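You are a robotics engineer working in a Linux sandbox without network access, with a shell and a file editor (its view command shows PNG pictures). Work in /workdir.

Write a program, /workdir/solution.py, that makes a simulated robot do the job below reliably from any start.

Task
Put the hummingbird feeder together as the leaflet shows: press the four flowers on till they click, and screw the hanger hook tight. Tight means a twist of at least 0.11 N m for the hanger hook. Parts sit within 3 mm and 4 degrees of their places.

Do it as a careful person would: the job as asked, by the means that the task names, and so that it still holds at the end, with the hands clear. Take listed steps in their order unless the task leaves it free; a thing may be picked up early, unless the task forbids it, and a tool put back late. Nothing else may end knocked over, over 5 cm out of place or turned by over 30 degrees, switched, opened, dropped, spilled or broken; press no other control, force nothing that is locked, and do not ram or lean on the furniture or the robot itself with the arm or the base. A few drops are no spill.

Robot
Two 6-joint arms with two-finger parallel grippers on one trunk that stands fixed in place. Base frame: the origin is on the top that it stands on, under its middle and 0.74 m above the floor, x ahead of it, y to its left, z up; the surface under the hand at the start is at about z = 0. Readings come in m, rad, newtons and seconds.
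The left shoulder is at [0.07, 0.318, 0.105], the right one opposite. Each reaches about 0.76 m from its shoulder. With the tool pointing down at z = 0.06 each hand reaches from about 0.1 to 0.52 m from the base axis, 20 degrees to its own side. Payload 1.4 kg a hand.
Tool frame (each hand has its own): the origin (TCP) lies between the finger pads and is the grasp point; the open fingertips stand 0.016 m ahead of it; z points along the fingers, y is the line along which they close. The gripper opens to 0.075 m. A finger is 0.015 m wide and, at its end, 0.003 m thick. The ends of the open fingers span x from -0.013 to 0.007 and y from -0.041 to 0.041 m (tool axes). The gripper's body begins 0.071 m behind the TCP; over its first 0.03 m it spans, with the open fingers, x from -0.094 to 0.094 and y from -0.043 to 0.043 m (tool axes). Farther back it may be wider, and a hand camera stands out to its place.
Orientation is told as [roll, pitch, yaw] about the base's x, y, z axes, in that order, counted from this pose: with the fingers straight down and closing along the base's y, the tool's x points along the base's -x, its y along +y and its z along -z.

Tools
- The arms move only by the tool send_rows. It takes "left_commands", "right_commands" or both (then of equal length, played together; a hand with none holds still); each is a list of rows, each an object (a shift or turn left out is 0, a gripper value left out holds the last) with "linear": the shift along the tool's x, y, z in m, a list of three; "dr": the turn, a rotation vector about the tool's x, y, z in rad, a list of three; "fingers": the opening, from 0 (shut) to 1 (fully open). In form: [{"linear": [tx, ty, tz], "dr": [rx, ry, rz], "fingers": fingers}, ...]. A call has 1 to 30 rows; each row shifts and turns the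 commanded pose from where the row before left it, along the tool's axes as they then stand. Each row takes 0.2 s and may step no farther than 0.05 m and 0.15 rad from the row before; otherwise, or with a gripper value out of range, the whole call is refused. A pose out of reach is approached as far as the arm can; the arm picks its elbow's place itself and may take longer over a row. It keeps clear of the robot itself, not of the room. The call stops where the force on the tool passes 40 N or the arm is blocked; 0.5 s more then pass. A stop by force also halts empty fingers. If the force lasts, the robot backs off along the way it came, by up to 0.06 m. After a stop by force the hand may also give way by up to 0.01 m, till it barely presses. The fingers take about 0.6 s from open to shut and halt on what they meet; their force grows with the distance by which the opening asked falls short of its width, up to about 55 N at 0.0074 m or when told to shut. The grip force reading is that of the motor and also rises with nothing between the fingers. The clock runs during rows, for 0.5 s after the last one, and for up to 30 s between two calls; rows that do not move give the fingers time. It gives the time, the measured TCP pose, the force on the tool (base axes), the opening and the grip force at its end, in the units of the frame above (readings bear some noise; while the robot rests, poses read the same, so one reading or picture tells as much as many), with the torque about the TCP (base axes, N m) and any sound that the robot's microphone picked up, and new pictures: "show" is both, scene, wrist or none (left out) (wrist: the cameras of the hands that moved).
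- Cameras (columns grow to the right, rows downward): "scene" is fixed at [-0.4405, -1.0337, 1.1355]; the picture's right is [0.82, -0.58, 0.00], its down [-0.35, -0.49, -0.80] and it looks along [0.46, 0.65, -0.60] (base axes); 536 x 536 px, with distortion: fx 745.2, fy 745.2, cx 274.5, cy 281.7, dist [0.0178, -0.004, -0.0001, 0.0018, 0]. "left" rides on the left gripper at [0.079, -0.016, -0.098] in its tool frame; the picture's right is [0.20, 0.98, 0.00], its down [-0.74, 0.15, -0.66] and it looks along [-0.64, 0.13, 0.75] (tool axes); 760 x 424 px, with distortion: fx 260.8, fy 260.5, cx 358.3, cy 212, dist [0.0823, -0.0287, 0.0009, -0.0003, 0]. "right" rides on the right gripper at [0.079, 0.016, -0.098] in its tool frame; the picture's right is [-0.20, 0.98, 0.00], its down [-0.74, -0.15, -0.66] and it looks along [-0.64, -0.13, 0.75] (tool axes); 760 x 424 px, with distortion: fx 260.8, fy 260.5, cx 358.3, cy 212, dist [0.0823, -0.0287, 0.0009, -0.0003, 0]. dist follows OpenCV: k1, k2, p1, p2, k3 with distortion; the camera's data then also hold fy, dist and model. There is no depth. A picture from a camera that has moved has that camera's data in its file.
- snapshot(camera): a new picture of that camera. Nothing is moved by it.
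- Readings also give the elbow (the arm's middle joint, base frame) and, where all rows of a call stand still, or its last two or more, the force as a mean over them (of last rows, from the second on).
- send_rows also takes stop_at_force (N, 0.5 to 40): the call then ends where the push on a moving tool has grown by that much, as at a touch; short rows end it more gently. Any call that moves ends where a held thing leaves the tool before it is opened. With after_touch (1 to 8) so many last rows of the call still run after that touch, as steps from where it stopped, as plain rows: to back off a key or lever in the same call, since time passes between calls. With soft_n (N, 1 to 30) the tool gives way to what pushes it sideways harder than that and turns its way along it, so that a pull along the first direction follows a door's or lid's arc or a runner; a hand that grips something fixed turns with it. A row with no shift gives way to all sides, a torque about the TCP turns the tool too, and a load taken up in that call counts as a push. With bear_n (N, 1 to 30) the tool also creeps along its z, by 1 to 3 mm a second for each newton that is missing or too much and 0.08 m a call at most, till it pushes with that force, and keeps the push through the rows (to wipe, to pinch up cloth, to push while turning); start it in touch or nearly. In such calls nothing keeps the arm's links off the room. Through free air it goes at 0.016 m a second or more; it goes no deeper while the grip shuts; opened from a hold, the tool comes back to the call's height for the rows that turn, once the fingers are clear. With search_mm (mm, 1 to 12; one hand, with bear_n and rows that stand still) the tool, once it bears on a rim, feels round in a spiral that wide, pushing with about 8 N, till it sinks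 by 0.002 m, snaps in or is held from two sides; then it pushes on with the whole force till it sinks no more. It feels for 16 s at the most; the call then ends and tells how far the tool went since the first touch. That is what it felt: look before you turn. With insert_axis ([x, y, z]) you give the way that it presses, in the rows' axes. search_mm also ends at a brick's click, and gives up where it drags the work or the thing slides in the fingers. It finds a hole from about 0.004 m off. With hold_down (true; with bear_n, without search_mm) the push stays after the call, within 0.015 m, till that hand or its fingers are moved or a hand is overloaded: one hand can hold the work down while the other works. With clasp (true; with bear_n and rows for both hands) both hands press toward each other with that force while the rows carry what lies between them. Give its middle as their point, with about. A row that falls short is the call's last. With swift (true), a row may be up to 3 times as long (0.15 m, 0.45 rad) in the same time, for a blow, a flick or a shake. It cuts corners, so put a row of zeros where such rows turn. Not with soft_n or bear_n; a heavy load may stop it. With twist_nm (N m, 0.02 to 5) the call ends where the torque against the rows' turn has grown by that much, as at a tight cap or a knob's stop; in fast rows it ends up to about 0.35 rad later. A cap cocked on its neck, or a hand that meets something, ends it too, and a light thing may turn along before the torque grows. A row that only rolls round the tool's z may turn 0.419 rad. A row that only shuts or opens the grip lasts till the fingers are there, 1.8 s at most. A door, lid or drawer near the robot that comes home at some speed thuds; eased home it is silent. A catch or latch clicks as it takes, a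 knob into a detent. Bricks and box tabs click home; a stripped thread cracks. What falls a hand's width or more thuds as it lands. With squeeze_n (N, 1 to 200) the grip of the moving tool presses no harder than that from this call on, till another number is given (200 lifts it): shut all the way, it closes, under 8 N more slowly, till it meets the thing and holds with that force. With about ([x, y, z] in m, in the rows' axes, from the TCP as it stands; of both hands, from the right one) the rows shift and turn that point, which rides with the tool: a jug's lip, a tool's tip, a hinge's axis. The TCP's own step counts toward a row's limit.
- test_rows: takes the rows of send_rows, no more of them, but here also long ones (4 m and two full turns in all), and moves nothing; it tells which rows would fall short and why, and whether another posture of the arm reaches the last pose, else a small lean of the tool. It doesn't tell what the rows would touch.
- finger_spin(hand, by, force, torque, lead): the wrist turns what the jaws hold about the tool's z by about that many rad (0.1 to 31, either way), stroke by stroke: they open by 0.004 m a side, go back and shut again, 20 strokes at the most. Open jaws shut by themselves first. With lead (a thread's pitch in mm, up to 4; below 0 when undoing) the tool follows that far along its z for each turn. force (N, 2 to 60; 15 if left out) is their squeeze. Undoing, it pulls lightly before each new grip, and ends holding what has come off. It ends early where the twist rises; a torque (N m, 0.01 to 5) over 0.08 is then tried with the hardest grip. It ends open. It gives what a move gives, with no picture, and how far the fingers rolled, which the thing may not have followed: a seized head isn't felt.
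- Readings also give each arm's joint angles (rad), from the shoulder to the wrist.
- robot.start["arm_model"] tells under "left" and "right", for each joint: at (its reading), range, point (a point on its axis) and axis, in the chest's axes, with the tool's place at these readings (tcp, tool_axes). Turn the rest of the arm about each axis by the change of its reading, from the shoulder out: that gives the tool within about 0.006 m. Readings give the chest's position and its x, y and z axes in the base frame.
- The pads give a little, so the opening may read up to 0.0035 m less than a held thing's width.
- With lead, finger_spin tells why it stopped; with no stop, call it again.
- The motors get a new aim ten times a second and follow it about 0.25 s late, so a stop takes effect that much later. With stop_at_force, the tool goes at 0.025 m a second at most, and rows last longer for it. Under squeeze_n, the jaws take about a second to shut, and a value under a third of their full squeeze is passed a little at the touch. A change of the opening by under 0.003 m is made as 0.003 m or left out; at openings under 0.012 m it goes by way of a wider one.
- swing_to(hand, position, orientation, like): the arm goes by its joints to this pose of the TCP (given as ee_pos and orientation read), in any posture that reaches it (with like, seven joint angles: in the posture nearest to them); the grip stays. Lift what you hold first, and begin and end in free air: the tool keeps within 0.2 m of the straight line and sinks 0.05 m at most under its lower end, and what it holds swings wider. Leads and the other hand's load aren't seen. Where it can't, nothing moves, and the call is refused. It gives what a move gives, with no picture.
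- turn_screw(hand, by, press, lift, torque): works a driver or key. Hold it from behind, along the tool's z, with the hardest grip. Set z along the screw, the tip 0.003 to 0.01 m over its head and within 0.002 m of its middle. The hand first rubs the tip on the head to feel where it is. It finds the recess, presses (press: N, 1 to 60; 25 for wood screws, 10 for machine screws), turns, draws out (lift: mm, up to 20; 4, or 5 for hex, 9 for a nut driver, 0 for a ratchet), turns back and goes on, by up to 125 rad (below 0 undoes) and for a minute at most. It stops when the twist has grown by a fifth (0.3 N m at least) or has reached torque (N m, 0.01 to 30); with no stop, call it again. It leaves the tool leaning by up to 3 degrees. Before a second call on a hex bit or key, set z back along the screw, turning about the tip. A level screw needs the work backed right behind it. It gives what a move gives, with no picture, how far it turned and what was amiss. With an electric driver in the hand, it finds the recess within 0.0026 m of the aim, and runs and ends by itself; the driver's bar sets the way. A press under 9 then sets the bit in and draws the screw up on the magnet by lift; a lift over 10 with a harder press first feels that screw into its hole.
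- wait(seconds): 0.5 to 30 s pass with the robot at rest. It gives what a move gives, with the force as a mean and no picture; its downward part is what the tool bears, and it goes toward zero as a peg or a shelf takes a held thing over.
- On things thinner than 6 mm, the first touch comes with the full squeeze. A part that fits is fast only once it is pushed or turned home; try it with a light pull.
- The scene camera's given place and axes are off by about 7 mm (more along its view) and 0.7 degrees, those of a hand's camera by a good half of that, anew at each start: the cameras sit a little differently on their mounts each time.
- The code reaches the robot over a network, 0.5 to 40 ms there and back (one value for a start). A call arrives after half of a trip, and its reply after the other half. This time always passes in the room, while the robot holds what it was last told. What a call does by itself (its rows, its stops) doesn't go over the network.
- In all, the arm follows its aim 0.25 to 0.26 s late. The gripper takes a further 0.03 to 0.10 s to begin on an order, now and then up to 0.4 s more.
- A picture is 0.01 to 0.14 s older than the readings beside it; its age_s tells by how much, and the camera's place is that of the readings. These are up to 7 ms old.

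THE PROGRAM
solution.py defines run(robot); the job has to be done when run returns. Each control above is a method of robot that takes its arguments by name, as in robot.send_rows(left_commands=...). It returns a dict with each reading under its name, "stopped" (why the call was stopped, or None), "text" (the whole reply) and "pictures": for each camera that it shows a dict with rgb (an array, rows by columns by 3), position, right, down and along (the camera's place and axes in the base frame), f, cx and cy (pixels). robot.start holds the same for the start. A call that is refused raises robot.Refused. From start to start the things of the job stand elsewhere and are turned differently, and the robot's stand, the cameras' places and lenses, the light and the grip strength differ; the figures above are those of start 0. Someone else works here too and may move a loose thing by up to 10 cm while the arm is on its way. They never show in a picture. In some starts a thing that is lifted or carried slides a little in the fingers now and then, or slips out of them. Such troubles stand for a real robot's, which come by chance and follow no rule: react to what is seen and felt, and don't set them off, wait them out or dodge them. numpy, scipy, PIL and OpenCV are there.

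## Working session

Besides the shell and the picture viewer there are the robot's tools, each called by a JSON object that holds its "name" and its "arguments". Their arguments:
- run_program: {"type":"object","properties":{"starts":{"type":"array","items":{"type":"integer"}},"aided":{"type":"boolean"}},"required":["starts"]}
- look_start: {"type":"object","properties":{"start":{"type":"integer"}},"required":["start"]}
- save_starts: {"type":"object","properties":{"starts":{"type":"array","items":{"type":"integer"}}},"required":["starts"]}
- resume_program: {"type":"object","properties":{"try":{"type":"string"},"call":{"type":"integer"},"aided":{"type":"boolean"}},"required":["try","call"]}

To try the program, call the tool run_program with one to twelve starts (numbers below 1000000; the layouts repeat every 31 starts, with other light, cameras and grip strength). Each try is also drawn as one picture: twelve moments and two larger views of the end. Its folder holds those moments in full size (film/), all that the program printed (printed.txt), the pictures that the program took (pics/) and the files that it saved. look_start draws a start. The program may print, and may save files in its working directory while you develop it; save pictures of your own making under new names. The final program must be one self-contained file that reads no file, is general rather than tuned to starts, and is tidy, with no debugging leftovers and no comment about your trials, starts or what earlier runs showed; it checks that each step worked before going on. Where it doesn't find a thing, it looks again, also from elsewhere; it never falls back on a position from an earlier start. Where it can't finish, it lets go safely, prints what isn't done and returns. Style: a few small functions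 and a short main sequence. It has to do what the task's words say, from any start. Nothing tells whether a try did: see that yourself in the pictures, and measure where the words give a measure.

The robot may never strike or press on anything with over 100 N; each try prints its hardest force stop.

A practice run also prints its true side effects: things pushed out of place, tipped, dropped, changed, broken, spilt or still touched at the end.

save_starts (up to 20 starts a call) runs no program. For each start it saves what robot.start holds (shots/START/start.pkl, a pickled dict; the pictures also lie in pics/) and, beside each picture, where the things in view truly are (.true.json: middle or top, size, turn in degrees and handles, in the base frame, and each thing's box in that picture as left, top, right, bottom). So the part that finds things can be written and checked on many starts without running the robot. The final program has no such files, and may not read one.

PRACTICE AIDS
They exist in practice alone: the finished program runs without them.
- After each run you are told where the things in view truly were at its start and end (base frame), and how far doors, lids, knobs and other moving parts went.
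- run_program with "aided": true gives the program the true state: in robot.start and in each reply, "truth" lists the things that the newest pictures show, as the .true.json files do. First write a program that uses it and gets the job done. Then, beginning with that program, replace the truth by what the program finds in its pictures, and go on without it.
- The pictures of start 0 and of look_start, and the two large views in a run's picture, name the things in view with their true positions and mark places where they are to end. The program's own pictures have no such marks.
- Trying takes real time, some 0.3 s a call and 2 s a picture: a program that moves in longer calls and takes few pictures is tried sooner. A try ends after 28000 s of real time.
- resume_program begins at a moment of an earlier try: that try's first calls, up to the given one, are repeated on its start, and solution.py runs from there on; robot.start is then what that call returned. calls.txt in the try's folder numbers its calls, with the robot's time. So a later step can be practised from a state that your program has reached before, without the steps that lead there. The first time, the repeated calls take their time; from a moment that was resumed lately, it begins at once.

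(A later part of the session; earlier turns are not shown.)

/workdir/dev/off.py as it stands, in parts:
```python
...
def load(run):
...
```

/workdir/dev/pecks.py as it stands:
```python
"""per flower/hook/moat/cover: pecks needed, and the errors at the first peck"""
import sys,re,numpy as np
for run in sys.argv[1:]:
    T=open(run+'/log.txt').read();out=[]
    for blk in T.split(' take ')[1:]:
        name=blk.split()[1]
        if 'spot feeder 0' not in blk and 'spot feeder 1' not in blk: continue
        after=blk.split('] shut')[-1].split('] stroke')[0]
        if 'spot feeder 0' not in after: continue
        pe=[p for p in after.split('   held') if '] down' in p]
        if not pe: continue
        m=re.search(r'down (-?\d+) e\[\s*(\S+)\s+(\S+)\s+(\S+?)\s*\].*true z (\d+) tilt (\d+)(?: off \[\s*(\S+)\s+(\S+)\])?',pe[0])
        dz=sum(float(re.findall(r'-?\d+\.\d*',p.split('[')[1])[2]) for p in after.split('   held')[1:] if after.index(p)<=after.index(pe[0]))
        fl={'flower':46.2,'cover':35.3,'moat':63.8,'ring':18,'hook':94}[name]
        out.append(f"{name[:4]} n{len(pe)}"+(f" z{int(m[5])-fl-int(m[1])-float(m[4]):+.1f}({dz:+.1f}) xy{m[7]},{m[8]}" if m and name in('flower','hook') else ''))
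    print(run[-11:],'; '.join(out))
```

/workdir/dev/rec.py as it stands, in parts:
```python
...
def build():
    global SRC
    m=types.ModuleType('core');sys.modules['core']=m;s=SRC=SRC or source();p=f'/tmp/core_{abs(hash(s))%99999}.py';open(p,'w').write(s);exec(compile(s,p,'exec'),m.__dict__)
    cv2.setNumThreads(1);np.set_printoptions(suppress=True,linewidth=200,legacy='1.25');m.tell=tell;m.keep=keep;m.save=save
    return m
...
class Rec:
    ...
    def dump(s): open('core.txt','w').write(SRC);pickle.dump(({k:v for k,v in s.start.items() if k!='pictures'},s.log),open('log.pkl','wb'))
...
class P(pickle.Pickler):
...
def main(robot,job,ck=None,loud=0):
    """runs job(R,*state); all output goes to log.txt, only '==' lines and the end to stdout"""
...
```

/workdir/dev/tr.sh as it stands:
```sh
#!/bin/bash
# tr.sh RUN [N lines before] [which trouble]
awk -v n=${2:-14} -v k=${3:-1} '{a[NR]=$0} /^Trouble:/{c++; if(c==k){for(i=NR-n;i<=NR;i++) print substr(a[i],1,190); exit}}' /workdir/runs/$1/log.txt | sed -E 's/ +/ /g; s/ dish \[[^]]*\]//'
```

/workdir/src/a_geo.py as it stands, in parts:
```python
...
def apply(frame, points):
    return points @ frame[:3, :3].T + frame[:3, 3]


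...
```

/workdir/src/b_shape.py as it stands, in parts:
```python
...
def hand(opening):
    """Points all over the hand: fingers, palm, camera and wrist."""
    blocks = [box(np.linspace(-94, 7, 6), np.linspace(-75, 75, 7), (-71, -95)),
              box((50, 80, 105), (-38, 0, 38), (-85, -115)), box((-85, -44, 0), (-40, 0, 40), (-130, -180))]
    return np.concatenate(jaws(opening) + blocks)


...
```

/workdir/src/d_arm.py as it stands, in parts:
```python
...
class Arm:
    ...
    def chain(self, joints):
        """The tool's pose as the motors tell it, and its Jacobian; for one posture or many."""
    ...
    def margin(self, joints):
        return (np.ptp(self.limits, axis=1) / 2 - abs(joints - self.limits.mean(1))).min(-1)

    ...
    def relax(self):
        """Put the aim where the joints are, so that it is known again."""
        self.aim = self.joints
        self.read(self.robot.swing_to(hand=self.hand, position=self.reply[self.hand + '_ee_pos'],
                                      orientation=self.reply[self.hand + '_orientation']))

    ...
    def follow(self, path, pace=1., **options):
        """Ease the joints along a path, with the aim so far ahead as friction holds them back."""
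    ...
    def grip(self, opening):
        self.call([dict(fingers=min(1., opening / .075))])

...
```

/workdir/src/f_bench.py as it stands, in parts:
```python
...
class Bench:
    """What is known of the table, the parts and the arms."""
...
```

View /tmp/m.png

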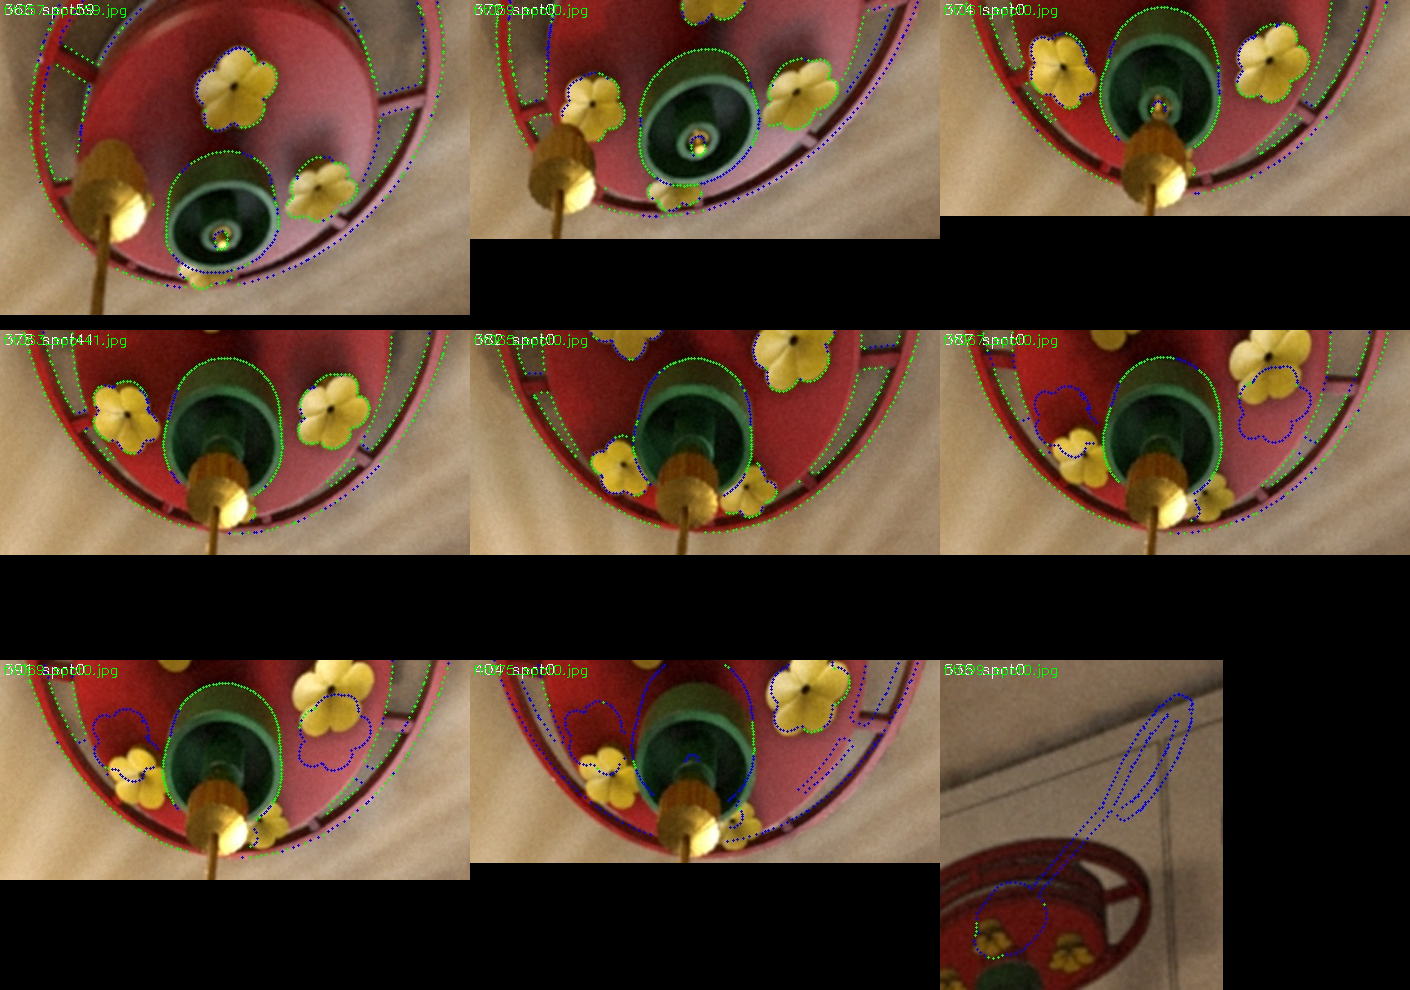

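```bash
cd /workdir; echo "## 8"; sed -n '/checkpoint p7/,/^Trouble/p' runs/026_start8/log.txt | sed -E 's/ +/ /g; s/ dish \[[^]]*\]//' | grep -v "down [1-9]" | cut -c1-150 | tail -32; echo "## 5"; dev/tr.sh 026_start5 10 1;  dev/tr.sh 026_start5 26 2; echo "## 11";  dev/tr.sh 026_start11 8 1; dev/tr.sh 026_start11 12 2
```

```text
## 8
 vantage [0. 0. 0.] -0.97
 spot hanger hook 0.87 0.87 [ 4.2 0.4 -1.4]
 [350 511s] down 0 e[2.1 0.3 0.8] 0.3d f[2 1 4] w45.1 
 [351 512s] shut e[ 2.1 -0.1 0.4] 0.5d f[2 2 6] w3.5 | true z 0 tilt 0
 vantage [ 0.04 -0.12 0. ] -0.73
 held 0.9 [ 0.4 0.7 -0.3 37.1 -10. 91.3]
 spot feeder 0.69 0.69 [ 0.2 -0.1 -0.3]
 held 0.84 [ -4.4 0.1 -0.3 -24.8 3.6 -51.7]
 spot feeder 0.0 0.84 [0.6 1.3 0.7]
 [364 529s] down -4 e[-2.1 -0.9 5.6] 0.9d f[ 5 -2 8] w3.5 | true z 95 tilt 5 off [-2 -1] t0
 held 0.76 [ -0.7 0.3 -0.2 -13.8 -41.6 -12.7]
 spot feeder 0.23 0.83 [-0.9 -0.5 -0.5]
 offset [-0.5 -0.4 96.8]
 held 0.8 [ 0.4 -0.2 -0.3 21. -21.4 36.9]
 spot feeder 0.0 0.82 [0.8 0.3 0.1]
 offset [-1.3 1.2 97.1]
 [370 536s] turned e[-0.5 -1. 2. ] 0.6d f[-8 -1 -6] w3.5 | true z 95 tilt 5 off [-3 0] t0
 held 0.86 [ -0.5 0.2 -0. -11.6 -4.2 -15.4]
 spot feeder 0.15 0.84 [0.7 0. 0.8]
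 [377 547s] down -4 e[-2.5 0.7 6.6] 0.7d f[6 0 6] w3.5 | true z 96 tilt 1 off [2 0] t0
 held 0.85 [ 0.5 -0.1 -0.6 35.2 -3.4 129.3]
 spot feeder 0.41 0.83 [-1.7 -0.1 -0.2]
 offset [ 1. -0.5 97.3]
 held 0.83 [ 0. -0.2 -0.2 23.3 -11.9 58.7]
 spot feeder 0.0 0.8 [ 0.9 0.3 -0.1]
 offset [-1.1 -0.8 97.5]
 [383 554s] turned e[ 1.3 -1.1 2. ] 0.5d f[-7 0 -6] w3.5 | true z 96 tilt 1 off [ 2 -2] t0
 placed hanger hook 0.16 [ 0.3 -0.8 1.4] tilt [-0.4 -1. ]
Trouble: the hanger hook does not sit right.
== checkpoint p7 call 518 t 759 cpu 45 real 1082
 awkward 0.0
Trouble: the hanger hook is not to be seen.
## 5
== checkpoint p7 call 317 t 463 cpu 33 real 725
 awkward 0.0
 take hanger hook left cost 0.49 pitch 33 [-0.87 0.57 1.51 0.79 1.01 -1.15]
 vantage [0.04 0. 0. ] -0.88
 spot hanger hook 0.79 0.79 [ 2.9 -2.9 -0.7]
 [326 476s] down 27 e[-0.7 0.9 -1.3] 0.3d f[-1 0 3] w24.3 
 [327 477s] down 14 e[-0.6 0.8 0.1] 0.1d f[-1 1 3] w24.3 
 [328 479s] down 0 e[ 0.2 -0.6 0.3] 0.2d f[-1 0 3] w24.3 
 [329 480s] shut e[ 0.5 -0.3 0. ] 0.2d f[0 2 5] w2.9 | true z -12 tilt 96
[]
Trouble: the left arm was stopped: stopped in row 6 (left hand): the held thing left the tool; the commanded pose is now the measured one.
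Trouble: the left arm was stopped: stopped in row 6 (left hand): the held thing left the tool; the commanded pose is now the measured one.
== checkpoint trouble call 331 t 483 cpu 35 real 746
found [('eder', 0.5)]
found [('eder', 0.5), ('hook', 0.3)]
 hook [-26. 17.]; 
== checkpoint p7 call 402 t 589 cpu 40 real 863
 awkward 0.0
 take hanger hook left cost 5.05 pitch 20 [-0.89 0.9 0.91 1.16 1.23 -1.19]
 vantage [ 0.04 -0.06 0.04] -0.8
 spot hanger hook 0.89 0.89 [ 1.2 -0.1 -3.1]
 [410 606s] down 27 e[-2.5 -2.6 -5.8] 1.4d f[2 5 2] w23.9 
 [411 608s] down 14 e[ 0.2 0. -4.9] 0.7d f[ 9 13 2] w23.9 
 [412 609s] down 0 e[1.4 2. 0. ] 0.3d f[ 7 11 2] w23.9 
 [413 610s] shut e[ 1.5 1.9 -0.1] 0.3d f[4 6 0] w2.9 | true z -10 tilt 95
 held 0.64 [ 1.8 1.2 -1.1 219.1 24.4 -38.4]
 [419 622s] down 23 e[-2.2 -0.1 -0.7] 0.4d f[0 2 2] w2.9 | true z 27 tilt 94
 [420 624s] down 10 e[ 0. -0.1 -0.5] 0.4d f[-1 1 3] w2.9 | true z 15 tilt 94
 [421 625s] down -3 e[ 0.1 -0.1 -0. ] 0.3d f[0 2 2] w2.9 | true z 2 tilt 94
 take hanger hook left cost 0.33 pitch 33 [-0.07 -0.45 2.63 0.34 1.6 0.1 ]
 vantage [ 0. -0.06 0. ] -0.88
 spot hanger hook 0.87 0.87 [-4. 1.3 -8.1]
 [431 637s] down 26 e[1.5 0.2 2. ] 0.3d f[ 0 -2 4] w24.1 
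 [432 639s] down 13 e[-1.4 -0.7 -0.2] 0.4d f[0 1 4] w24.1 
 [433 640s] down 0 e[-0.2 0.3 -0.2] 0.1d f[-1 -1 3] w24.1 
 [434 641s] shut e[ 0.2 -0.1 -0.2] 0.1d f[ 0 -1 4] w2.9 | true z -11 tilt 96
[]
Trouble: the left arm was stopped: stopped in row 7 (left hand): the held thing left the tool; the commanded pose is now the measured one.
## 11
== checkpoint p5 call 227 t 329 cpu 26 real 513
 awkward 0.0
 take feeder flower left cost 0.61 pitch 10 [ 0.97 0.96 0.78 1.17 1.54 -0.05]
 vantage [0.04 0. 0. ] -0.88
 spot feeder flower 0.99 0.99 [-1.5 0.7 -1.7]
 [236 343s] down 27 e[-1.5 2.2 -0.7] 0.6d f[ 10 -12 3] w50.0 
 [237 344s] down 14 e[-0.9 0.4 -0.8] 0.4d f[ 9 -12 2] w50.0 
 [238 346s] down 0 e[ 1.8 -1.4 7.2] 0.6d f[ 6 -7 1] w50.0 
Trouble: the fingers met something by the feeder flower.
 held 0.71 [ 0.3 -0.1 -0.1 -34.4 9.9 -193.3]
 spot feeder 0.39 0.52 [1.9 0. 0.7]
 offset [ 0.4 -0.5 95. ]
 [475 715s] turned e[0.6 0.7 2.1] 0.8d f[ 6 -1 4] w3.2 | true z 94 tilt 0 off [-1 0] t0
 placed hanger hook 0.7 [ 1.7 0.3 -0.1] tilt [0.2 0.1]
 spot feeder 0.0 0.61 [2.2 0.4 1.9]
 [480 721s] done e[0. 0. 0.] 0.0d f[-1 -1 -4] w75.0 | true z 94 tilt 0 off [0 0] t0
== checkpoint p8 call 480 t 721 cpu 52 real 1079
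 vantage [0.08 0. 0. ] -0.72
 spot feeder 0.01 0.4 [-1.5 1.9 0.1]
 spot feeder 0.0 0.45 [-2.2 0.4 -0.4]
 spot feeder 0.22 0.45 [-0.4 0.4 -0.9]
Trouble: the feeder is not where it was.
```

```bash
cd /workdir; cat > dev/calls.py <<'E'
"""python dev/calls.py RUN FIRST LAST [name]: short list of calls"""
import sys,pickle,numpy as np
S,L=pickle.load(open(f'/workdir/runs/{sys.argv[1]}/log.pkl','rb'));name=sys.argv[4] if len(sys.argv)>4 else None
for n in range(int(sys.argv[2]),int(sys.argv[3])+1):
    f,k,r=L[n-1];h=k.get('hand') or k.get('camera') or ('left' if 'left_commands' in k else 'right')
    rows=k.get(h+'_commands',[]);o=f"{n} {f} {h} {len(rows)}r t{r.get('t')}"
    if h+'_ee_pos' in r: o+=f" p{np.round(r[h+'_ee_pos'],3)} w{r[h+'_grip_width']} j{np.round(np.array(r[h+'_joint angles'])[[0,1,3,4,5,6]],2)}"
    o+=' '.join(l[:260] for l in r['text'].split('\n') if not l.startswith(('left_','right_','chest','t:','left joints','right joints','truth')) and f!='snapshot')
    for t in r.get('truth') or []:
        if name and name in t['name']: o+=f" | {t['centre']} t{t['tilt']}"
    print(o)
E
python dev/calls.py 026_start5 328 334 hanger;python dev/calls.py 026_start5 433 439 hanger; echo; echo '## 2';  dev/tr.sh 026_start2 6 1; dev/tr.sh 026_start2 5 2; python dev/calls.py 026_start2 292 300;  echo '## 4';  dev/tr.sh 026_start4 5 1;python dev/calls.py 026_start4 276 280
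```

```text
328 send_rows left 4r t478.7 p[0.397 0.605 0.026] w0.0243 j[-0.85  0.58  1.5   0.8   1.02 -1.15] | [0.403, 0.594, 0.009] t96
329 send_rows left 1r t479.6 p[0.398 0.605 0.026] w0.0029 j[-0.85  0.58  1.5   0.79  1.02 -1.14] | [0.403, 0.594, 0.009] t96
330 send_rows left 6r t481.9 p[0.394 0.607 0.077] w0.0 j[-0.86  0.54  1.36  0.98  1.01 -1.16]stopped in row 6 (left hand): the held thing left the tool; the commanded pose is now the measured one | [0.396, 0.657, 0.013] t89
331 swing_to left 0r t482.6 p[0.395 0.607 0.077] w0.0 j[-0.86  0.54  1.36  0.98  1.01 -1.16] | [0.399, 0.664, 0.011] t93
332 send_rows left 1r t483.8 p[0.395 0.607 0.077] w0.0747 j[-0.86  0.54  1.36  0.98  1.01 -1.16] | [0.399, 0.665, 0.01] t94
333 send_rows left 19r t488.1 p[0.233 0.353 0.276] w0.0747 j[-0.3  -0.61  1.7   1.35  1.57 -0.  ] | [0.399, 0.665, 0.01] t94
334 swing_to left 0r t488.9 p[0.234 0.353 0.276] w0.0747 j[-0.3  -0.61  1.7   1.35  1.57  0.  ] | [0.399, 0.665, 0.01] t94
433 send_rows left 5r t640.3 p[0.3   0.318 0.026] w0.0241 j[-0.08 -0.46  2.65  0.33  1.59  0.1 ] | [0.305, 0.317, 0.009] t97
434 send_rows left 1r t641.2 p[0.3   0.318 0.026] w0.0029 j[-0.08 -0.46  2.65  0.33  1.59  0.1 ] | [0.305, 0.318, 0.009] t96
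435 send_rows left 7r t643.2 p[0.296 0.317 0.073] w0.0029 j[-0.07 -0.52  2.48  0.58  1.6   0.1 ] | [0.3, 0.318, 0.055] t95
436 send_rows left 30r t645.8 p[0.296 0.316 0.123] w0.0 j[-0.07 -0.53  2.29  0.78  1.6   0.1 ]stopped in row 7 (left hand): the held thing left the tool; the commanded pose is now the measured one | [0.252, 0.3, 0.009] t97
437 swing_to left 0r t646.5 p[0.296 0.316 0.123] w0.0 j[-0.07 -0.53  2.29  0.78  1.6   0.1 ] | [0.252, 0.3, 0.009] t97
438 send_rows left 1r t647.6 p[0.296 0.317 0.123] w0.0749 j[-0.07 -0.53  2.29  0.78  1.6   0.1 ] | [0.252, 0.3, 0.009] t97
439 send_rows left 10r t650.4 p[0.235 0.355 0.276] w0.0749 j[-0.31 -0.6   1.7   1.34  1.56 -0.01] | [0.252, 0.3, 0.009] t97

## 2
 take hanger hook left cost 0.85 pitch -10 [-0.46 -0.05 2.35 0.89 1.39 1.34]
 vantage [0. 0. 0.] -0.95
 spot hanger hook 0.87 0.87 [-1.3 0.3 -2.7]
 [74 132s] down 28 e[ 0.9 -0.4 1.3] 0.4d f[1 0 3] w24.1 
 [75 134s] down 14 e[ 1.3 -0.3 1. ] 0.4d f[0 0 4] w24.1 
 [76 135s] down 0 e[-0.2 -1.4 6.6] 0.4d f[-1 0 10] w23.8 
Trouble: the fingers met something by the hanger hook.
 awkward 0.0
 take feeder flower left cost 0.70 pitch 0 [ 0.47 -0.42 2.57 1.02 1.56 0.69]
 vantage [-0.04 0. 0. ] -0.89
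 spot feeder flower 0.96 0.96 [-3.5 0.9 -1.4]
["left hand out of reach, approached as far as the arm can: row 4 (row 4: the arm would meet the robot's body; short by 0.006 m and 0.0 rad)"]
Trouble: the left arm was stopped: out of reach.
292 send_rows right 29r t460.7 p[ 0.232 -0.354  0.277] w0.075 j[-0.3  -0.61  1.7   1.35  1.57  0.  ]
293 test_rows left 7r tNoneevery row is in reach
294 test_rows left 7r tNoneevery row is in reach
295 test_rows left 7r tNoneevery row is in reach
296 send_rows left 24r t466.2 p[0.185 0.232 0.074] w0.075 j[ 0.32 -0.34  2.31  1.18  1.56  0.54]
297 wait right 0r t467.3 p[ 0.231 -0.353  0.276] w0.075 j[-0.3  -0.61  1.7   1.35  1.58  0.  ]
298 snapshot left 0r tNone
299 send_rows left 6r t468.8 p[0.15  0.225 0.068] w0.0498 j[ 0.44 -0.46  2.41  1.21  1.56  0.65]left hand out of reach, approached as far as the arm can: row 4 (row 4: the arm would meet the robot's body; short by 0.006 m and 0.0 rad)
300 swing_to left 0r t469.5 p[0.151 0.225 0.067] w0.0498 j[ 0.44 -0.46  2.41  1.21  1.55  0.65]
## 4
== checkpoint p6 call 275 t 397 cpu 34 real 689
 awkward 0.0
 take ant moat right cost 0.56 pitch 10 [ 2.13 -0.38 2.49 0.84 1.46 -0.72]
 vantage [0. 0. 0.] -0.96
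["right hand out of reach, approached as far as the arm can: row 14 (row 14: the arm would meet the robot's body; short by 0.025 m and 0.052 rad)"]
Trouble: the right arm was stopped: out of reach.
276 test_rows right 7r tNoneright hand would fall short: row 6 (row 6: the arm would meet the robot's body; short by 0.043 m and 0.122 rad; another posture of the arm reaches the last pose)
277 test_rows right 7r tNoneevery row is in reach
278 test_rows right 7r tNoneevery row is in reach
279 send_rows right 25r t402.4 p[ 0.038 -0.077  0.144] w0.0749 j[ 1.78 -0.22  1.93  1.27  1.51 -0.89]right hand out of reach, approached as far as the arm can: row 14 (row 14: the arm would meet the robot's body; short by 0.025 m and 0.052 rad)
280 swing_to right 0r t403.2 p[ 0.039 -0.077  0.144] w0.0749 j[ 1.78 -0.22  1.93  1.28  1.51 -0.89]
```

```bash
cd /workdir; echo '## 9'; dev/tr.sh 026_start9 26 1 | cut -c1-110 | grep -v barred;  dev/tr.sh 026_start9 5 2; echo '## 10'; dev/tr.sh 026_start10 4 1; sed -n '/checkpoint p3/,/^Trouble/p' runs/026_start10/log.txt | sed -E 's/ +/ /g; s/ dish \[[^]]*\]//' | cut -c1-150 | head -44
```

```text
## 9
== checkpoint p5 call 234 t 336 cpu 26 real 539
 awkward 0.0
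 take feeder flower left cost 1.45 pitch 30 [ 2.16 -0.53 2.63 0.67 1.99 0.86]
 take feeder flower left cost 1.69 pitch 30 [ 2.21 -0.43 2.56 0.77 2.08 1.18]
 take feeder flower left cost 2.46 pitch 20 [ 2.01 -0.43 2.55 0.69 1.75 0.49]
 take feeder flower left cost 2.51 pitch 40 [ 2.33 -0.62 2.72 0.63 2.19 0.97]
 take feeder flower left cost 2.81 pitch 40 [ 2.39 -0.27 2.5 0.93 2.3 1.69]
 take feeder flower left cost 3.16 pitch 10 [ 2.02 -0.25 2.42 0.97 1.43 -1.57]
 take feeder flower left cost 3.35 pitch 40 [ 2.38 -0.44 2.61 0.77 2.28 1.34]
 take feeder flower left cost 3.63 pitch -10 [ 1.59 -0.39 2.58 0.89 1.42 1.93]
 take feeder flower left cost 3.73 pitch -20 [ 1.42 -0.38 2.64 0.83 1.24 1.77]
 take feeder flower left cost 3.80 pitch 30 [ 2.23 -0.32 2.49 0.89 2.12 1.5 ]
 take feeder flower left cost 3.80 pitch 0 [ 2.17 -0.2 2.4 0.92 1.6 -1.16]
 take feeder flower left cost 3.81 pitch -20 [ 2.46 -0.55 2.72 0.81 1.93 -1.94]
Trouble: there is no way to take the feeder flower.
 [327 478s] down 27 e[-1.6 -1.1 0.5] 0.7d f[0 2 3] w50.0 
 [328 480s] down 14 e[ 1.5 1.2 -0.6] 0.5d f[0 0 3] w50.0 
 [329 481s] down 0 e[ 1.1 1.1 -0.8] 0.5d f[1 1 3] w50.0 
 [330 482s] shut e[ 1.1 1.3 -1.6] 0.6d f[1 0 4] w28.1 | true z 0 tilt 0
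["left hand out of reach, approached as far as the arm can: row 16 (row 16: the arm would meet the robot's body; short by 0.008 m and 0.052 rad)"]
Trouble: the left arm was stopped: out of reach.
## 10
 barred [ 1.08 -0.33 2.56 1.07 1.66 -0.72]
 take feeder flower left cost 1.15 pitch -10 [ 0.28 -0.28 2.54 1.06 1.45 0.55]
 vantage [0. 0. 0.] -0.95
["left hand out of reach, approached as far as the arm can: row 22 (row 22: the arm would meet the robot's body; short by 0.009 m and 0.105 rad)"]
Trouble: the left arm was stopped: out of reach.
== checkpoint p3 call 416 t 663 cpu 65 real 898
 awkward 0.0
 take feeder flower left cost 0.24 pitch 0 [ 1.01 0.37 1.81 0.98 1.54 -0.01]
 vantage [0. 0. 0.] -0.97
 spot feeder flower 0.91 0.91 [ 0. -1.5 0.8]
 [424 674s] down 28 e[-0.5 0. 1. ] 0.4d f[0 0 3] w49.9 
 [425 675s] down 14 e[-0.5 -0.4 0.6] 0.4d f[-1 -1 3] w49.9 
 [426 676s] down 0 e[-0.4 0.5 -0.2] 0.2d f[-1 0 2] w49.9 
 [427 678s] shut e[-0.3 0.2 -0.5] 0.2d f[-1 0 4] w28.2 | true z 0 tilt 0
 vantage [ 0.04 -0.06 0. ] -0.71
 held 0.9 [ 0.3 0.2 -0.8 23.8 -53.3 -1246.9]
 spot feeder 0.6 0.6 [ 2.4 -1.4 0.6]
 held 0.92 [ 0.6 -0.2 -0.7 2.9 2.3 -16.5]
 spot feeder 0.73 0.73 [-1.2 0.2 -0. ]
 [437 694s] down 13 e[-0.2 0.4 -0.3] 0.4d f[1 1 4] w28.2 | true z 60 tilt 3 off [-10 35] t0
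 [438 695s] down 5 e[-1.3 0.4 4.5] 0.3d f[0 4 7] w28.2 | true z 56 tilt 3 off [-11 35] t0
 [439 697s] down -4 e[-4.7 2.8 2.6] 1.2d f[1 2 7] w28.2 | true z 46 tilt 3 off [-24 -28] t0
 [440 698s] press 10 e[-0.1 0. -0.2] 0.2d f[ 2 1 13] w28.2 | true z 46 tilt 3 off [-24 -28] t0
 [441 700s] press 16 e[ 0.1 0.3 -0.5] 0.4d f[ 0 0 19] w28.2 | true z 46 tilt 3 off [-24 -28] t0
 [442 701s] press 21 e[ 0.1 0.4 -0.9] 0.4d f[ 1 2 24] w28.2 | true z 45 tilt 3 off [-24 -27] t0
 [443 703s] press 26 e[-0.5 0.6 -2.7] 0.6d f[ 0 1 26] w28.2 | true z 45 tilt 3 off [-24 -27] t0
 held 0.92 [ 0.3 -0.1 -0.6 -0.4 -0.3 -7.2]
 spot feeder 0.73 0.73 [-0.4 -2.1 -0.5]
 [450 710s] down 13 e[0.4 0.3 0.8] 0.7d f[0 2 2] w28.2 | true z 60 tilt 2 off [-8 34] t0
 [451 712s] down 4 e[-2.7 -0.3 6.6] 0.6d f[0 2 9] w28.2 | true z 57 tilt 2 off [-11 34] t0
 held 0.88 [ 0.3 -0. -0.4 1.4 -6.3 4.4]
 spot feeder 0.76 0.76 [0.3 0.1 0.4]
 [457 718s] down 13 e[-1. -0.6 1. ] 0.2d f[-1 -2 4] w28.2 | true z 60 tilt 2 off [-8 33] t0
 [458 719s] down 4 e[-1.8 -0.2 7.8] 0.6d f[ 0 -1 11] w28.2 | true z 59 tilt 3 off [-9 34] t0
 held 0.92 [ 0.3 -0.1 -0.3 0.5 3.7 -4.1]
 spot feeder 0.75 0.75 [ 0. 0.2 -0.4]
 [463 724s] down 14 e[0.4 1.2 1.7] 0.2d f[ 0 -2 2] w28.2 | true z 61 tilt 2 off [-16 -29] t0
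 [464 726s] down 5 e[-2.6 2.6 2. ] 0.4d f[-1 3 5] w28.2 | true z 53 tilt 2 off [-19 -28] t0
 [465 727s] down -4 e[-3.6 1.8 4.1] 0.9d f[-1 3 9] w28.2 | true z 46 tilt 2 off [-21 -26] t0
 [466 728s] press 10 e[0.1 0.4 0.1] 0.2d f[ 1 0 12] w28.2 | true z 46 tilt 2 off [-21 -26] t0
 [467 730s] press 16 e[ 0.3 0.4 -0.2] 0.3d f[-1 1 18] w28.2 | true z 46 tilt 2 off [-21 -26] t0
 [468 732s] press 21 e[ 0.5 0.5 -0.6] 0.3d f[-1 0 23] w28.2 | true z 46 tilt 2 off [-21 -26] t0
 [469 733s] press 26 e[ 0.2 -0. -2.1] 0.5d f[-1 0 26] w28.2 | true z 46 tilt 2 off [-21 -25] t0
 held 0.92 [-0. 0. -0.3 -4.2 -4.8 -7.3]
 spot feeder 0.74 0.74 [ 0.8 -2.8 -0.1]
 [475 740s] down 13 e[0.6 0. 1.2] 0.6d f[1 2 2] w28.2 | true z 59 tilt 1 off [-8 35] t0
 [476 741s] down 4 e[-2.5 -0.4 7.4] 0.2d f[-1 0 8] w28.2 | true z 57 tilt 2 off [-11 35] t0
 held 0.86 [ 0.1 -0. -0.2 -0.6 -9.5 11.6]
 spot feeder 0.75 0.75 [ 0.2 -0.2 0.4]
```

```bash
cd /workdir; echo '## 2'; sed -n '/checkpoint p3 call 371/,/^Trouble/p' runs/026_start2/log.txt | sed -E 's/ +/ /g; s/ dish \[[^]]*\]//' | cut -c1-150 | head -40; python dev/pecks.py runs/026_start{17,1,5,3,4,6,8,9,11}
```

```text
## 2
== checkpoint p3 call 371 t 578 cpu 59 real 810
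 awkward 0.0
 take feeder flower left cost 0.65 pitch -10 [ 0.35 -0.25 2.51 1.05 1.46 0.56]
 vantage [0. 0. 0.] -0.95
 spot feeder flower 0.94 0.94 [-2.5 0.8 -0.8]
 [379 602s] down 26 e[1.6 0.7 1.1] 0.9d f[0 3 3] w49.8 
 [380 604s] down 13 e[-0.4 -0.7 0.7] 0.8d f[0 0 3] w49.8 
 [381 605s] down 0 e[-1. 0.7 -0.1] 0.2d f[ 0 -2 4] w49.8 
 [382 606s] shut e[-1.3 0.8 -0.3] 0.3d f[0 0 4] w28.3 | true z 0 tilt 0
 vantage [0.04 0. 0. ] -0.77
 held 0.74 [ 2.1 0.7 -0.3 3.5 13. -12.6]
 spot feeder 0.77 0.77 [-1.2 -0.6 1.8]
 held 0.78 [ 0.3 -0.1 -0.2 -2.7 9.8 -8. ]
 spot feeder 0.8 0.8 [-0.7 -1. -0.1]
 [396 626s] down 14 e[-0.9 -1.4 0.9] 0.7d f[4 0 2] w28.3 | true z 62 tilt 1 off [-17 31] t0
 [397 628s] down 5 e[-0.7 -0.6 1.1] 0.5d f[0 0 3] w28.3 | true z 53 tilt 1 off [ 34 -11] t0
 [398 629s] down -4 e[-1.6 0.4 3.1] 0.6d f[ 1 -2 8] w28.3 | true z 46 tilt 1 off [ 33 -10] t0
 [399 630s] press 10 e[ 0. 0.8 -0.8] 0.3d f[ 3 -1 14] w28.3 | true z 46 tilt 1 off [ 33 -10] t0
 [400 632s] press 16 e[ 0.3 1.6 -1.3] 0.3d f[ 1 -1 19] w28.3 | true z 46 tilt 1 off [ 33 -10] t0
 [401 634s] press 21 e[-0.6 1.7 -2.4] 0.6d f[ 1 0 22] w28.3 | true z 46 tilt 1 off [ 33 -10] t0
 [402 635s] press 26 e[-2.5 2. -5.4] 1.1d f[ 2 -1 26] w28.3 | true z 46 tilt 1 off [ 33 -10] t0
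 held 0.78 [-0. -0.1 0. 2.9 1.4 -0.1]
 spot feeder 0.8 0.8 [-0.5 0.3 -0.4]
 [408 642s] down 12 e[-1.1 -0.6 0.1] 0.4d f[ 7 -1 1] w28.3 | true z 59 tilt 1 off [ 34 -11] t0
 [409 643s] down 4 e[-0.5 -0.5 0.8] 0.4d f[-1 0 3] w28.3 | true z 51 tilt 1 off [-16 32] t0
 [410 644s] down -4 e[-0.6 -0.1 3.3] 0.2d f[ 0 -1 7] w28.3 | true z 46 tilt 1 off [ 34 -10] t0
 [411 646s] press 10 e[-0.1 1. -0.6] 0.3d f[ 2 0 14] w28.3 | true z 46 tilt 1 off [ 34 -10] t0
 [412 648s] press 16 e[ 0.5 2.2 -1.1] 0.5d f[ 0 0 18] w28.3 | true z 46 tilt 1 off [ 34 -10] t0
 [413 649s] press 21 e[-0.6 1.1 -1.7] 0.6d f[ 0 0 21] w28.3 | true z 46 tilt 1 off [ 34 -10] t0
 [414 651s] press 26 e[-1.5 2.9 -5.4] 1.3d f[ 0 0 24] w28.3 | true z 46 tilt 0 off [ 34 -10] t0
 held 0.78 [-0.1 0. 0.2 -2.7 2.6 -2.2]
 spot feeder 0.79 0.79 [-0.2 0.3 -0.1]
 [420 657s] down 12 e[ 0.6 -0.3 2.4] 0.0d f[1 1 4] w28.3 | true z 61 tilt 1 off [-16 32] t0
 [421 658s] down 4 e[0. 0.2 1.7] 0.1d f[1 1 4] w28.3 | true z 52 tilt 1 off [-16 32] t0
 [422 660s] down -4 e[-1.4 -0. 3.3] 0.3d f[2 1 8] w28.3 | true z 46 tilt 1 off [ 34 -11] t0
 [423 661s] press 10 e[ 0.1 0.9 -0.7] 0.3d f[ 4 -1 13] w28.3 | true z 46 tilt 1 off [ 34 -11] t0
 [424 663s] press 16 e[-0. 0.9 -1.2] 0.5d f[ 0 0 17] w28.3 | true z 46 tilt 1 off [ 34 -11] t0
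 [425 664s] press 21 e[-0.8 1.2 -2.2] 0.6d f[ 1 2 23] w28.3 | true z 46 tilt 0 off [ 34 -11] t0
 [426 666s] press 26 e[-1.9 2.4 -5.6] 1.2d f[ 0 0 24] w28.3 | true z 46 tilt 0 off [ 34 -11] t0
 held 0.78 [-0. 0.1 0.1 -6.5 8.3 -1.6]
026_start17 ring n1; cove n1; flow n1 z+1.1(-0.1) xy-1,1; flow n1 z+0.6(-0.3) xy-1,1; flow n1 z-0.0(+0.1) xy1,-1; flow n1 z-0.0(+0.0) xy2,1; moat n1; hook n1 z+2.5(-0.4) xy-1,-1
/026_start1 ring n1; cove n1; flow n1 z-0.1(-0.6) xy1,1; flow n1 z+0.2(-1.1) xy2,0; flow n1 z-1.2(-0.4) xy1,3; flow n1 z-0.6(-0.7) xy-2,2; moat n1; hook n7 z-0.7(-1.3) xy2,0
/026_start5 ring n1; cove n1; flow n1 z-0.3(-0.7) xy0,-1; flow n2 z+2.3(+0.1) xy0,-2; flow n1 z+2.0(-1.0) xy-1,-2; flow n1 z+0.6(-0.3) xy0,1; moat n1; hook n7 z+1.7(-0.8) xy0,1
/026_start3 ring n1; cove n1; flow n1 z-0.2(+1.0) xy0,0; flow n1 z+1.0(-0.9) xy1,-1; flow n1 z-1.2(-1.0) xy-1,-1; flow n2 z-0.3(-1.1) xy-2,-1; moat n1; hook n1 z+3.1(+0.3) xy-1,0
/026_start4 ring n1; cove n1; flow n1 z+1.3(+0.0) xy1,0; flow n1 z-0.3(-0.1) xy0,1; flow n1 z+0.5(+0.1) xy0,1; flow n2 z-0.9(-0.3) xy-1,2
/026_start6 ring n1; cove n1; flow n1 z+0.5(-0.2) xy0,-1; flow n1 z+1.1(-0.6) xy1,0; flow n1 z-0.1(+0.0) xy2,-3; flow n1 z+1.5(-1.0) xy3,-1; moat n1; hook n7 z+1.4(-0.3) xy-1,-1
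/026_start8 ring n1; cove n1; flow n1 z+0.9(-0.9) xy0,1; flow n1 z+0.3(-0.2) xy0,0; flow n1 z+0.4(-0.3) xy1,0; flow n1 z+0.1(-0.3) xy0,1; moat n1; hook n2 z-1.3(-0.6) xy-2,-1
/026_start9 ring n1; cove n2; flow n1 z+1.2(-0.1) xy2,2; flow n1 z+1.4(-0.1) xy1,1; flow n1 z+0.3(-1.2) xy-1,0
026_start11 ring n1; cove n1; flow n1 z+0.7(+0.4) xy1,-1; flow n1 z+1.1(-0.7) xy1,0; flow n1 z+1.1(-0.9) xy1,1; flow n2 z+1.0(-0.3) xy2,-1; moat n1; hook n3 z+0.8(-1.3) xy-3,1
```

```bash
cd /workdir; echo '## 3'; dev/tr.sh 026_start3 22 1 | cut -c1-140; echo '## 7'; sed -n '/checkpoint p0 call 218/,/^Trouble/p' runs/026_start7/log.txt | sed -E 's/ +/ /g' | cut -c1-150 | head -36
```

```text
## 3
 [237 350s] done e[0. 0. 0.] 0.0d f[ 2 0 -4] w74.9 | true z 46 tilt 0 off [0 1] t0
== checkpoint p5 call 237 t 350 cpu 26 real 559
 awkward 0.0
 take feeder flower right cost 3.53 pitch 40 [ 1.28 -0.35 2.59 0.43 0.97 -0.92]
 vantage [0.04 0. 0. ] -0.89
 spot feeder flower 0.97 0.97 [-5.8 -7.3 -1.7]
 [249 374s] down 27 e[-0.8 0.1 -0.1] 0.3d f[-1 0 4] w50.0 
 [250 375s] down 13 e[ 0.5 -0.2 0.4] 0.3d f[-1 -1 4] w50.0 
 [251 377s] down 0 e[-0.1 -0.3 0. ] 0.2d f[-1 0 4] w50.0 
 [252 378s] shut e[ 0. 0. -0.1] 0.4d f[ 0 -1 4] w28.3 | true z 0 tilt 0
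 held 0.76 [ -0.8 -0.3 0.3 -88.6 -22.8 -110.9]
 [259 390s] down 37 e[-0.2 0.1 -0.3] 0.4d f[ 0 -1 3] w28.3 | true z 35 tilt 2
 [260 391s] down 23 e[-0.6 -0.1 0. ] 0.3d f[0 0 5] w28.3 | true z 22 tilt 2
 [261 393s] down 10 e[0.3 1.4 0.6] 0.2d f[-1 0 4] w28.3 | true z 9 tilt 2
 [262 394s] down -3 e[0.2 2.3 4.1] 0.7d f[-1 0 6] w28.3 | true z 0 tilt 1
 take feeder flower left cost 0.27 pitch 10 [1.18 0.04 2.17 0.68 1.61 0.11]
 vantage [0. 0. 0.] -0.98
 spot feeder flower 0.98 0.98 [ 0.5 1.5 -0.9]
 [274 414s] down 27 e[-1.8 -2. 1.3] 0.1d f[0 0 3] w50.0 
 [275 416s] down 13 e[-2. -0.7 0.5] 0.2d f[-1 0 2] w50.0 
 [276 417s] down 0 e[-1.8 1.1 -0.6] 0.2d f[-2 -1 3] w50.0 
 [277 418s] shut e[-1.9 1. -1.8] 0.1d f[ 0 -1 4] w0.0 | true z 0 tilt 0
Trouble: the fingers missed the feeder flower.
## 7
== checkpoint p0 call 218 t 361 cpu 48 real 511
 awkward 0.0
 take perch ring left cost 0.28 pitch 0 [ 0.36 0.27 1.97 0.91 1.53 -0.6 ]
 vantage [0. 0. 0.] -0.79
 spot perch ring 0.92 0.92 [-1.4 0.8 5. ]
 [226 384s] down 28 e[ 0.6 -0.3 1.2] 0.3d f[0 2 3] w21.3 
 [227 386s] down 14 e[-0.1 -0.1 1.2] 0.6d f[0 1 3] w21.3 
 [228 387s] down 0 e[ 1.4 -0.3 1. ] 0.4d f[0 0 4] w21.3 
 [229 388s] shut e[1.3 0.3 0.7] 0.2d f[ 0 -2 5] w4.5 | true z 0 tilt 0
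 vantage [ 0.08 -0.06 0. ] -0.67
 held 0.85 [-2.5 0.8 -0.8 1.9 -5.2 36.7]
 spot nectar dish 0.0 0.08 [-15.5 5.5 -1.3]
 held 0.86 [ 0.9 0.1 -0.8 -8.4 -6.4 -9.8]
 spot nectar dish 0.68 0.68 [-0.4 0.2 1.5]
 [241 405s] down 26 e[-1.2 0.1 -0.7] 0.2d f[-1 0 3] w4.2 | true z 42 tilt 0 off [ 1 -2] dish [0.203, 0.082] t0
 [242 406s] down 16 e[-1.4 0.6 6.8] 0.4d f[-2 -1 10] w4.2 | true z 40 tilt 1 off [ 1 -1] dish [0.203, 0.082] t0
 held 0.81 [-0.1 -0.1 0.2 4.9 0.9 1.9]
 spot nectar dish 0.7 0.7 [-0.1 1.6 -0.2]
 [248 412s] down 25 e[-0. 0.5 -0.9] 0.5d f[ 0 -5 2] w4.2 | true z 39 tilt 1 off [2 0] dish [0.202, 0.082] t0
 [249 413s] down 15 e[-1.1 0.4 7.6] 0.5d f[ 0 -2 10] w4.2 | true z 40 tilt 1 off [ 2 -1] dish [0.202, 0.083] t0
 held 0.81 [-0.1 0. 0.1 0.3 -1.4 1.4]
 spot nectar dish 0.7 0.7 [ 0.5 0.2 -0.4]
 [255 419s] down 25 e[-0.5 0. 1.2] 0.3d f[ 1 -3 1] w4.2 | true z 42 tilt 1 off [ 3 -2] dish [0.202, 0.083] t0
 [256 420s] down 15 e[-0.6 -0.2 9.1] 0.2d f[ 0 -3 13] w4.2 | true z 41 tilt 1 off [ 3 -2] dish [0.202, 0.083] t0
 held 0.88 [-0.1 0. 0.1 0.8 -2.1 0.1]
 spot nectar dish 0.7 0.7 [-0.6 -0.2 0.2]
 [262 426s] down 24 e[0.3 1.3 1. ] 0.5d f[ 2 -4 4] w4.2 | true z 42 tilt 1 off [3 1] dish [0.202, 0.083] t0
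 [263 428s] down 15 e[-0.7 0.7 9.3] 0.3d f[ 0 -2 12] w4.2 | true z 41 tilt 1 off [3 1] dish [0.202, 0.083] t0
 held 0.88 [ 0. -0. -0.2 -1.1 -3. -0.2]
 spot nectar dish 0.76 0.76 [-0.1 -0.2 0.1]
 [268 432s] down 25 e[0.2 0. 0.7] 0.4d f[2 1 2] w4.2 | true z 43 tilt 0 off [ 1 -1] dish [0.202, 0.083] t0
 [269 434s] down 16 e[0.1 0.7 7.1] 0.3d f[0 0 9] w4.2 | true z 40 tilt 1 off [ 1 -1] dish [0.202, 0.083] t0
 held 0.83 [ 0. -0. 0. -0. 0.6 0.6]
 spot nectar dish 0.69 0.69 [-0.8 0.5 -0.2]
 [274 438s] down 26 e[-1.7 0.3 0.6] 0.3d f[-1 -1 2] w4.2 | true z 43 tilt 0 off [ 2 -2] dish [0.202, 0.083] t0
 [275 440s] down 16 e[-1.2 0.3 8.9] 0.2d f[-2 -1 11] w4.2 | true z 41 tilt 1 off [ 2 -2] dish [0.202, 0.083] t0
```

View /workdir/runs/026_start7/film.png

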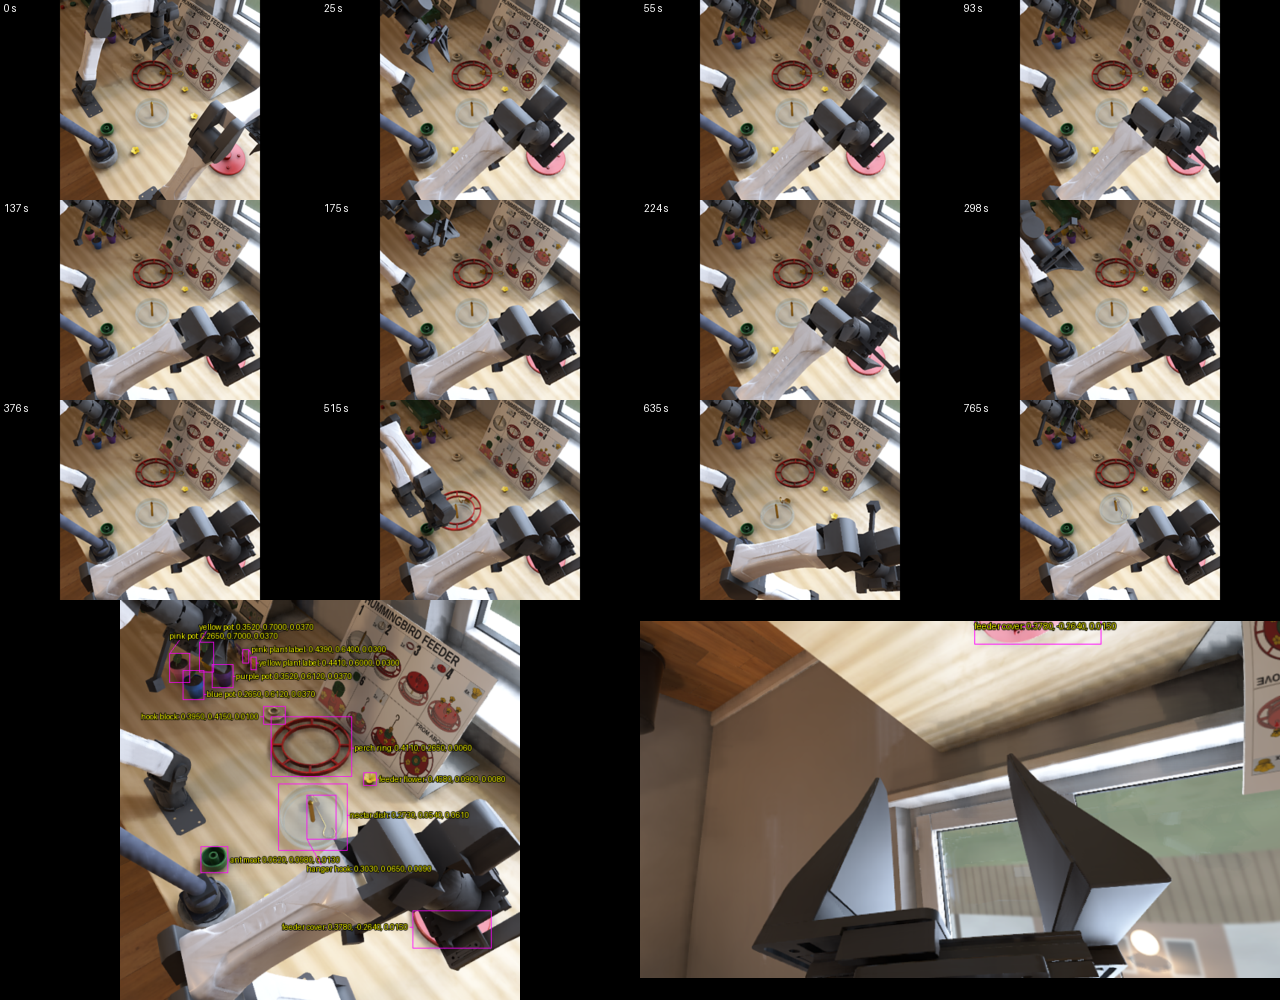

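```bash
cd /workdir; python dev/calls.py 026_start3 272 277 flower | cut -c1-260; cat > solution.py <<'E'
import sys; sys.path.insert(0,'/workdir/dev')
import rec,pickle
C=rec.build();from core import *
rec.LIMIT[0]=900
def job(R):
    B=Bench(R);rng=np.random.default_rng(0);out=[]
    for arm in B.arms:
        arm.relax();arm.follow([np.r_[arm.joints[0], REST[1:]]]);arm.follow([REST])
    for a in B.arms:
      H=hand(.05)
      def clear(j):
        T=a.chain(j)[0];P=apply(T,H)
        return min(norm(P[:,:2],axis=1).min()-.05,norm((P-a.base)[:,:2],axis=1).min()-.045),P[:,2].min()
      def ok(j): 
        if not np.isfinite(j).all() or a.margin(j)<.05: return False
        c,z=clear(j);return -.035<c<.06 and z>0 and a.chain(j)[0][2,3]<.3
      a.follow([np.r_[.6,REST[1:]]])
      for op,cnt in ((.075,200),(.03,100)) if a.side>0 else ((.075,100),):
        a.grip(op)
        for n in range(cnt):
          c=a.base if n%2 else np.zeros(3)
          while 1:
            j=np.array([rng.uniform(-.5,2.4),rng.uniform(-1,.8),rng.uniform(1.5,2.9),rng.uniform(.2,1.5),rng.uniform(.8,2.3),rng.uniform(-2,2)])
            if ok(j):
                T=a.chain(j)[0]
                if norm((T[:3,3]-c)[:2])<.17 and T[2,2]<-.65 and (T[2,3]<.1 or rng.random()<.15): break
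          J=[j]
          while len(J)<26:
            k=J[-1]+rng.normal(size=6)*[.06,.05,.04,.08,.08,.2]
            if ok(k) and a.chain(k)[0][2,2]<-.6: J.append(k)
          via=np.r_[j[0]*.5+.3,-.2,2,1.2,1.57,j[5]]
          try: t=R.test_rows(**{a.hand+'_commands':a.rows([a.aim,via,*J])})['text']
          except R.Refused as e: t='REF '+str(e)
          out.append((a.hand,op,np.array(J),t))
      a.follow([REST])
    pickle.dump(out,open('probe.pkl','wb'))
def run(robot):
    rec.main(robot,job)
E
```

```text
272 snapshot left 0r tNone | [0.34, 0.17, 0.054] t0 | [0.408, 0.174, 0.054] t0 | [0.343, 0.103, 0.054] t0 | [0.178, 0.057, 0.008] t0
273 send_rows left 3r t412.4 p[0.166 0.045 0.066] w0.05 j[ 1.19 -0.02  2.06  0.85  1.61  0.11] | [0.34, 0.17, 0.054] t0 | [0.408, 0.174, 0.054] t0 | [0.343, 0.103, 0.054] t0 | [0.23, 0.132, 0.008] t0
274 send_rows left 5r t414.0 p[0.166 0.043 0.054] w0.05 j[1.18 0.   2.09 0.8  1.61 0.11] | [0.34, 0.17, 0.054] t0 | [0.408, 0.174, 0.054] t0 | [0.343, 0.103, 0.054] t0 | [0.23, 0.132, 0.008] t0
275 send_rows left 5r t415.5 p[0.166 0.044 0.04 ] w0.05 j[1.18 0.02 2.14 0.74 1.61 0.11] | [0.34, 0.17, 0.054] t0 | [0.408, 0.174, 0.054] t0 | [0.343, 0.103, 0.054] t0 | [0.23, 0.132, 0.008] t0
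276 send_rows left 5r t417.1 p[0.166 0.045 0.025] w0.05 j[1.18 0.04 2.18 0.68 1.61 0.1 ] | [0.34, 0.17, 0.054] t0 | [0.408, 0.174, 0.054] t0 | [0.343, 0.103, 0.054] t0 | [0.23, 0.132, 0.008] t0
277 send_rows left 1r t418.2 p[0.166 0.045 0.024] w0.0 j[1.18 0.04 2.19 0.67 1.61 0.1 ] | [0.34, 0.17, 0.054] t0 | [0.408, 0.174, 0.054] t0 | [0.343, 0.103, 0.054] t0 | [0.23, 0.132, 0.008] t0
```

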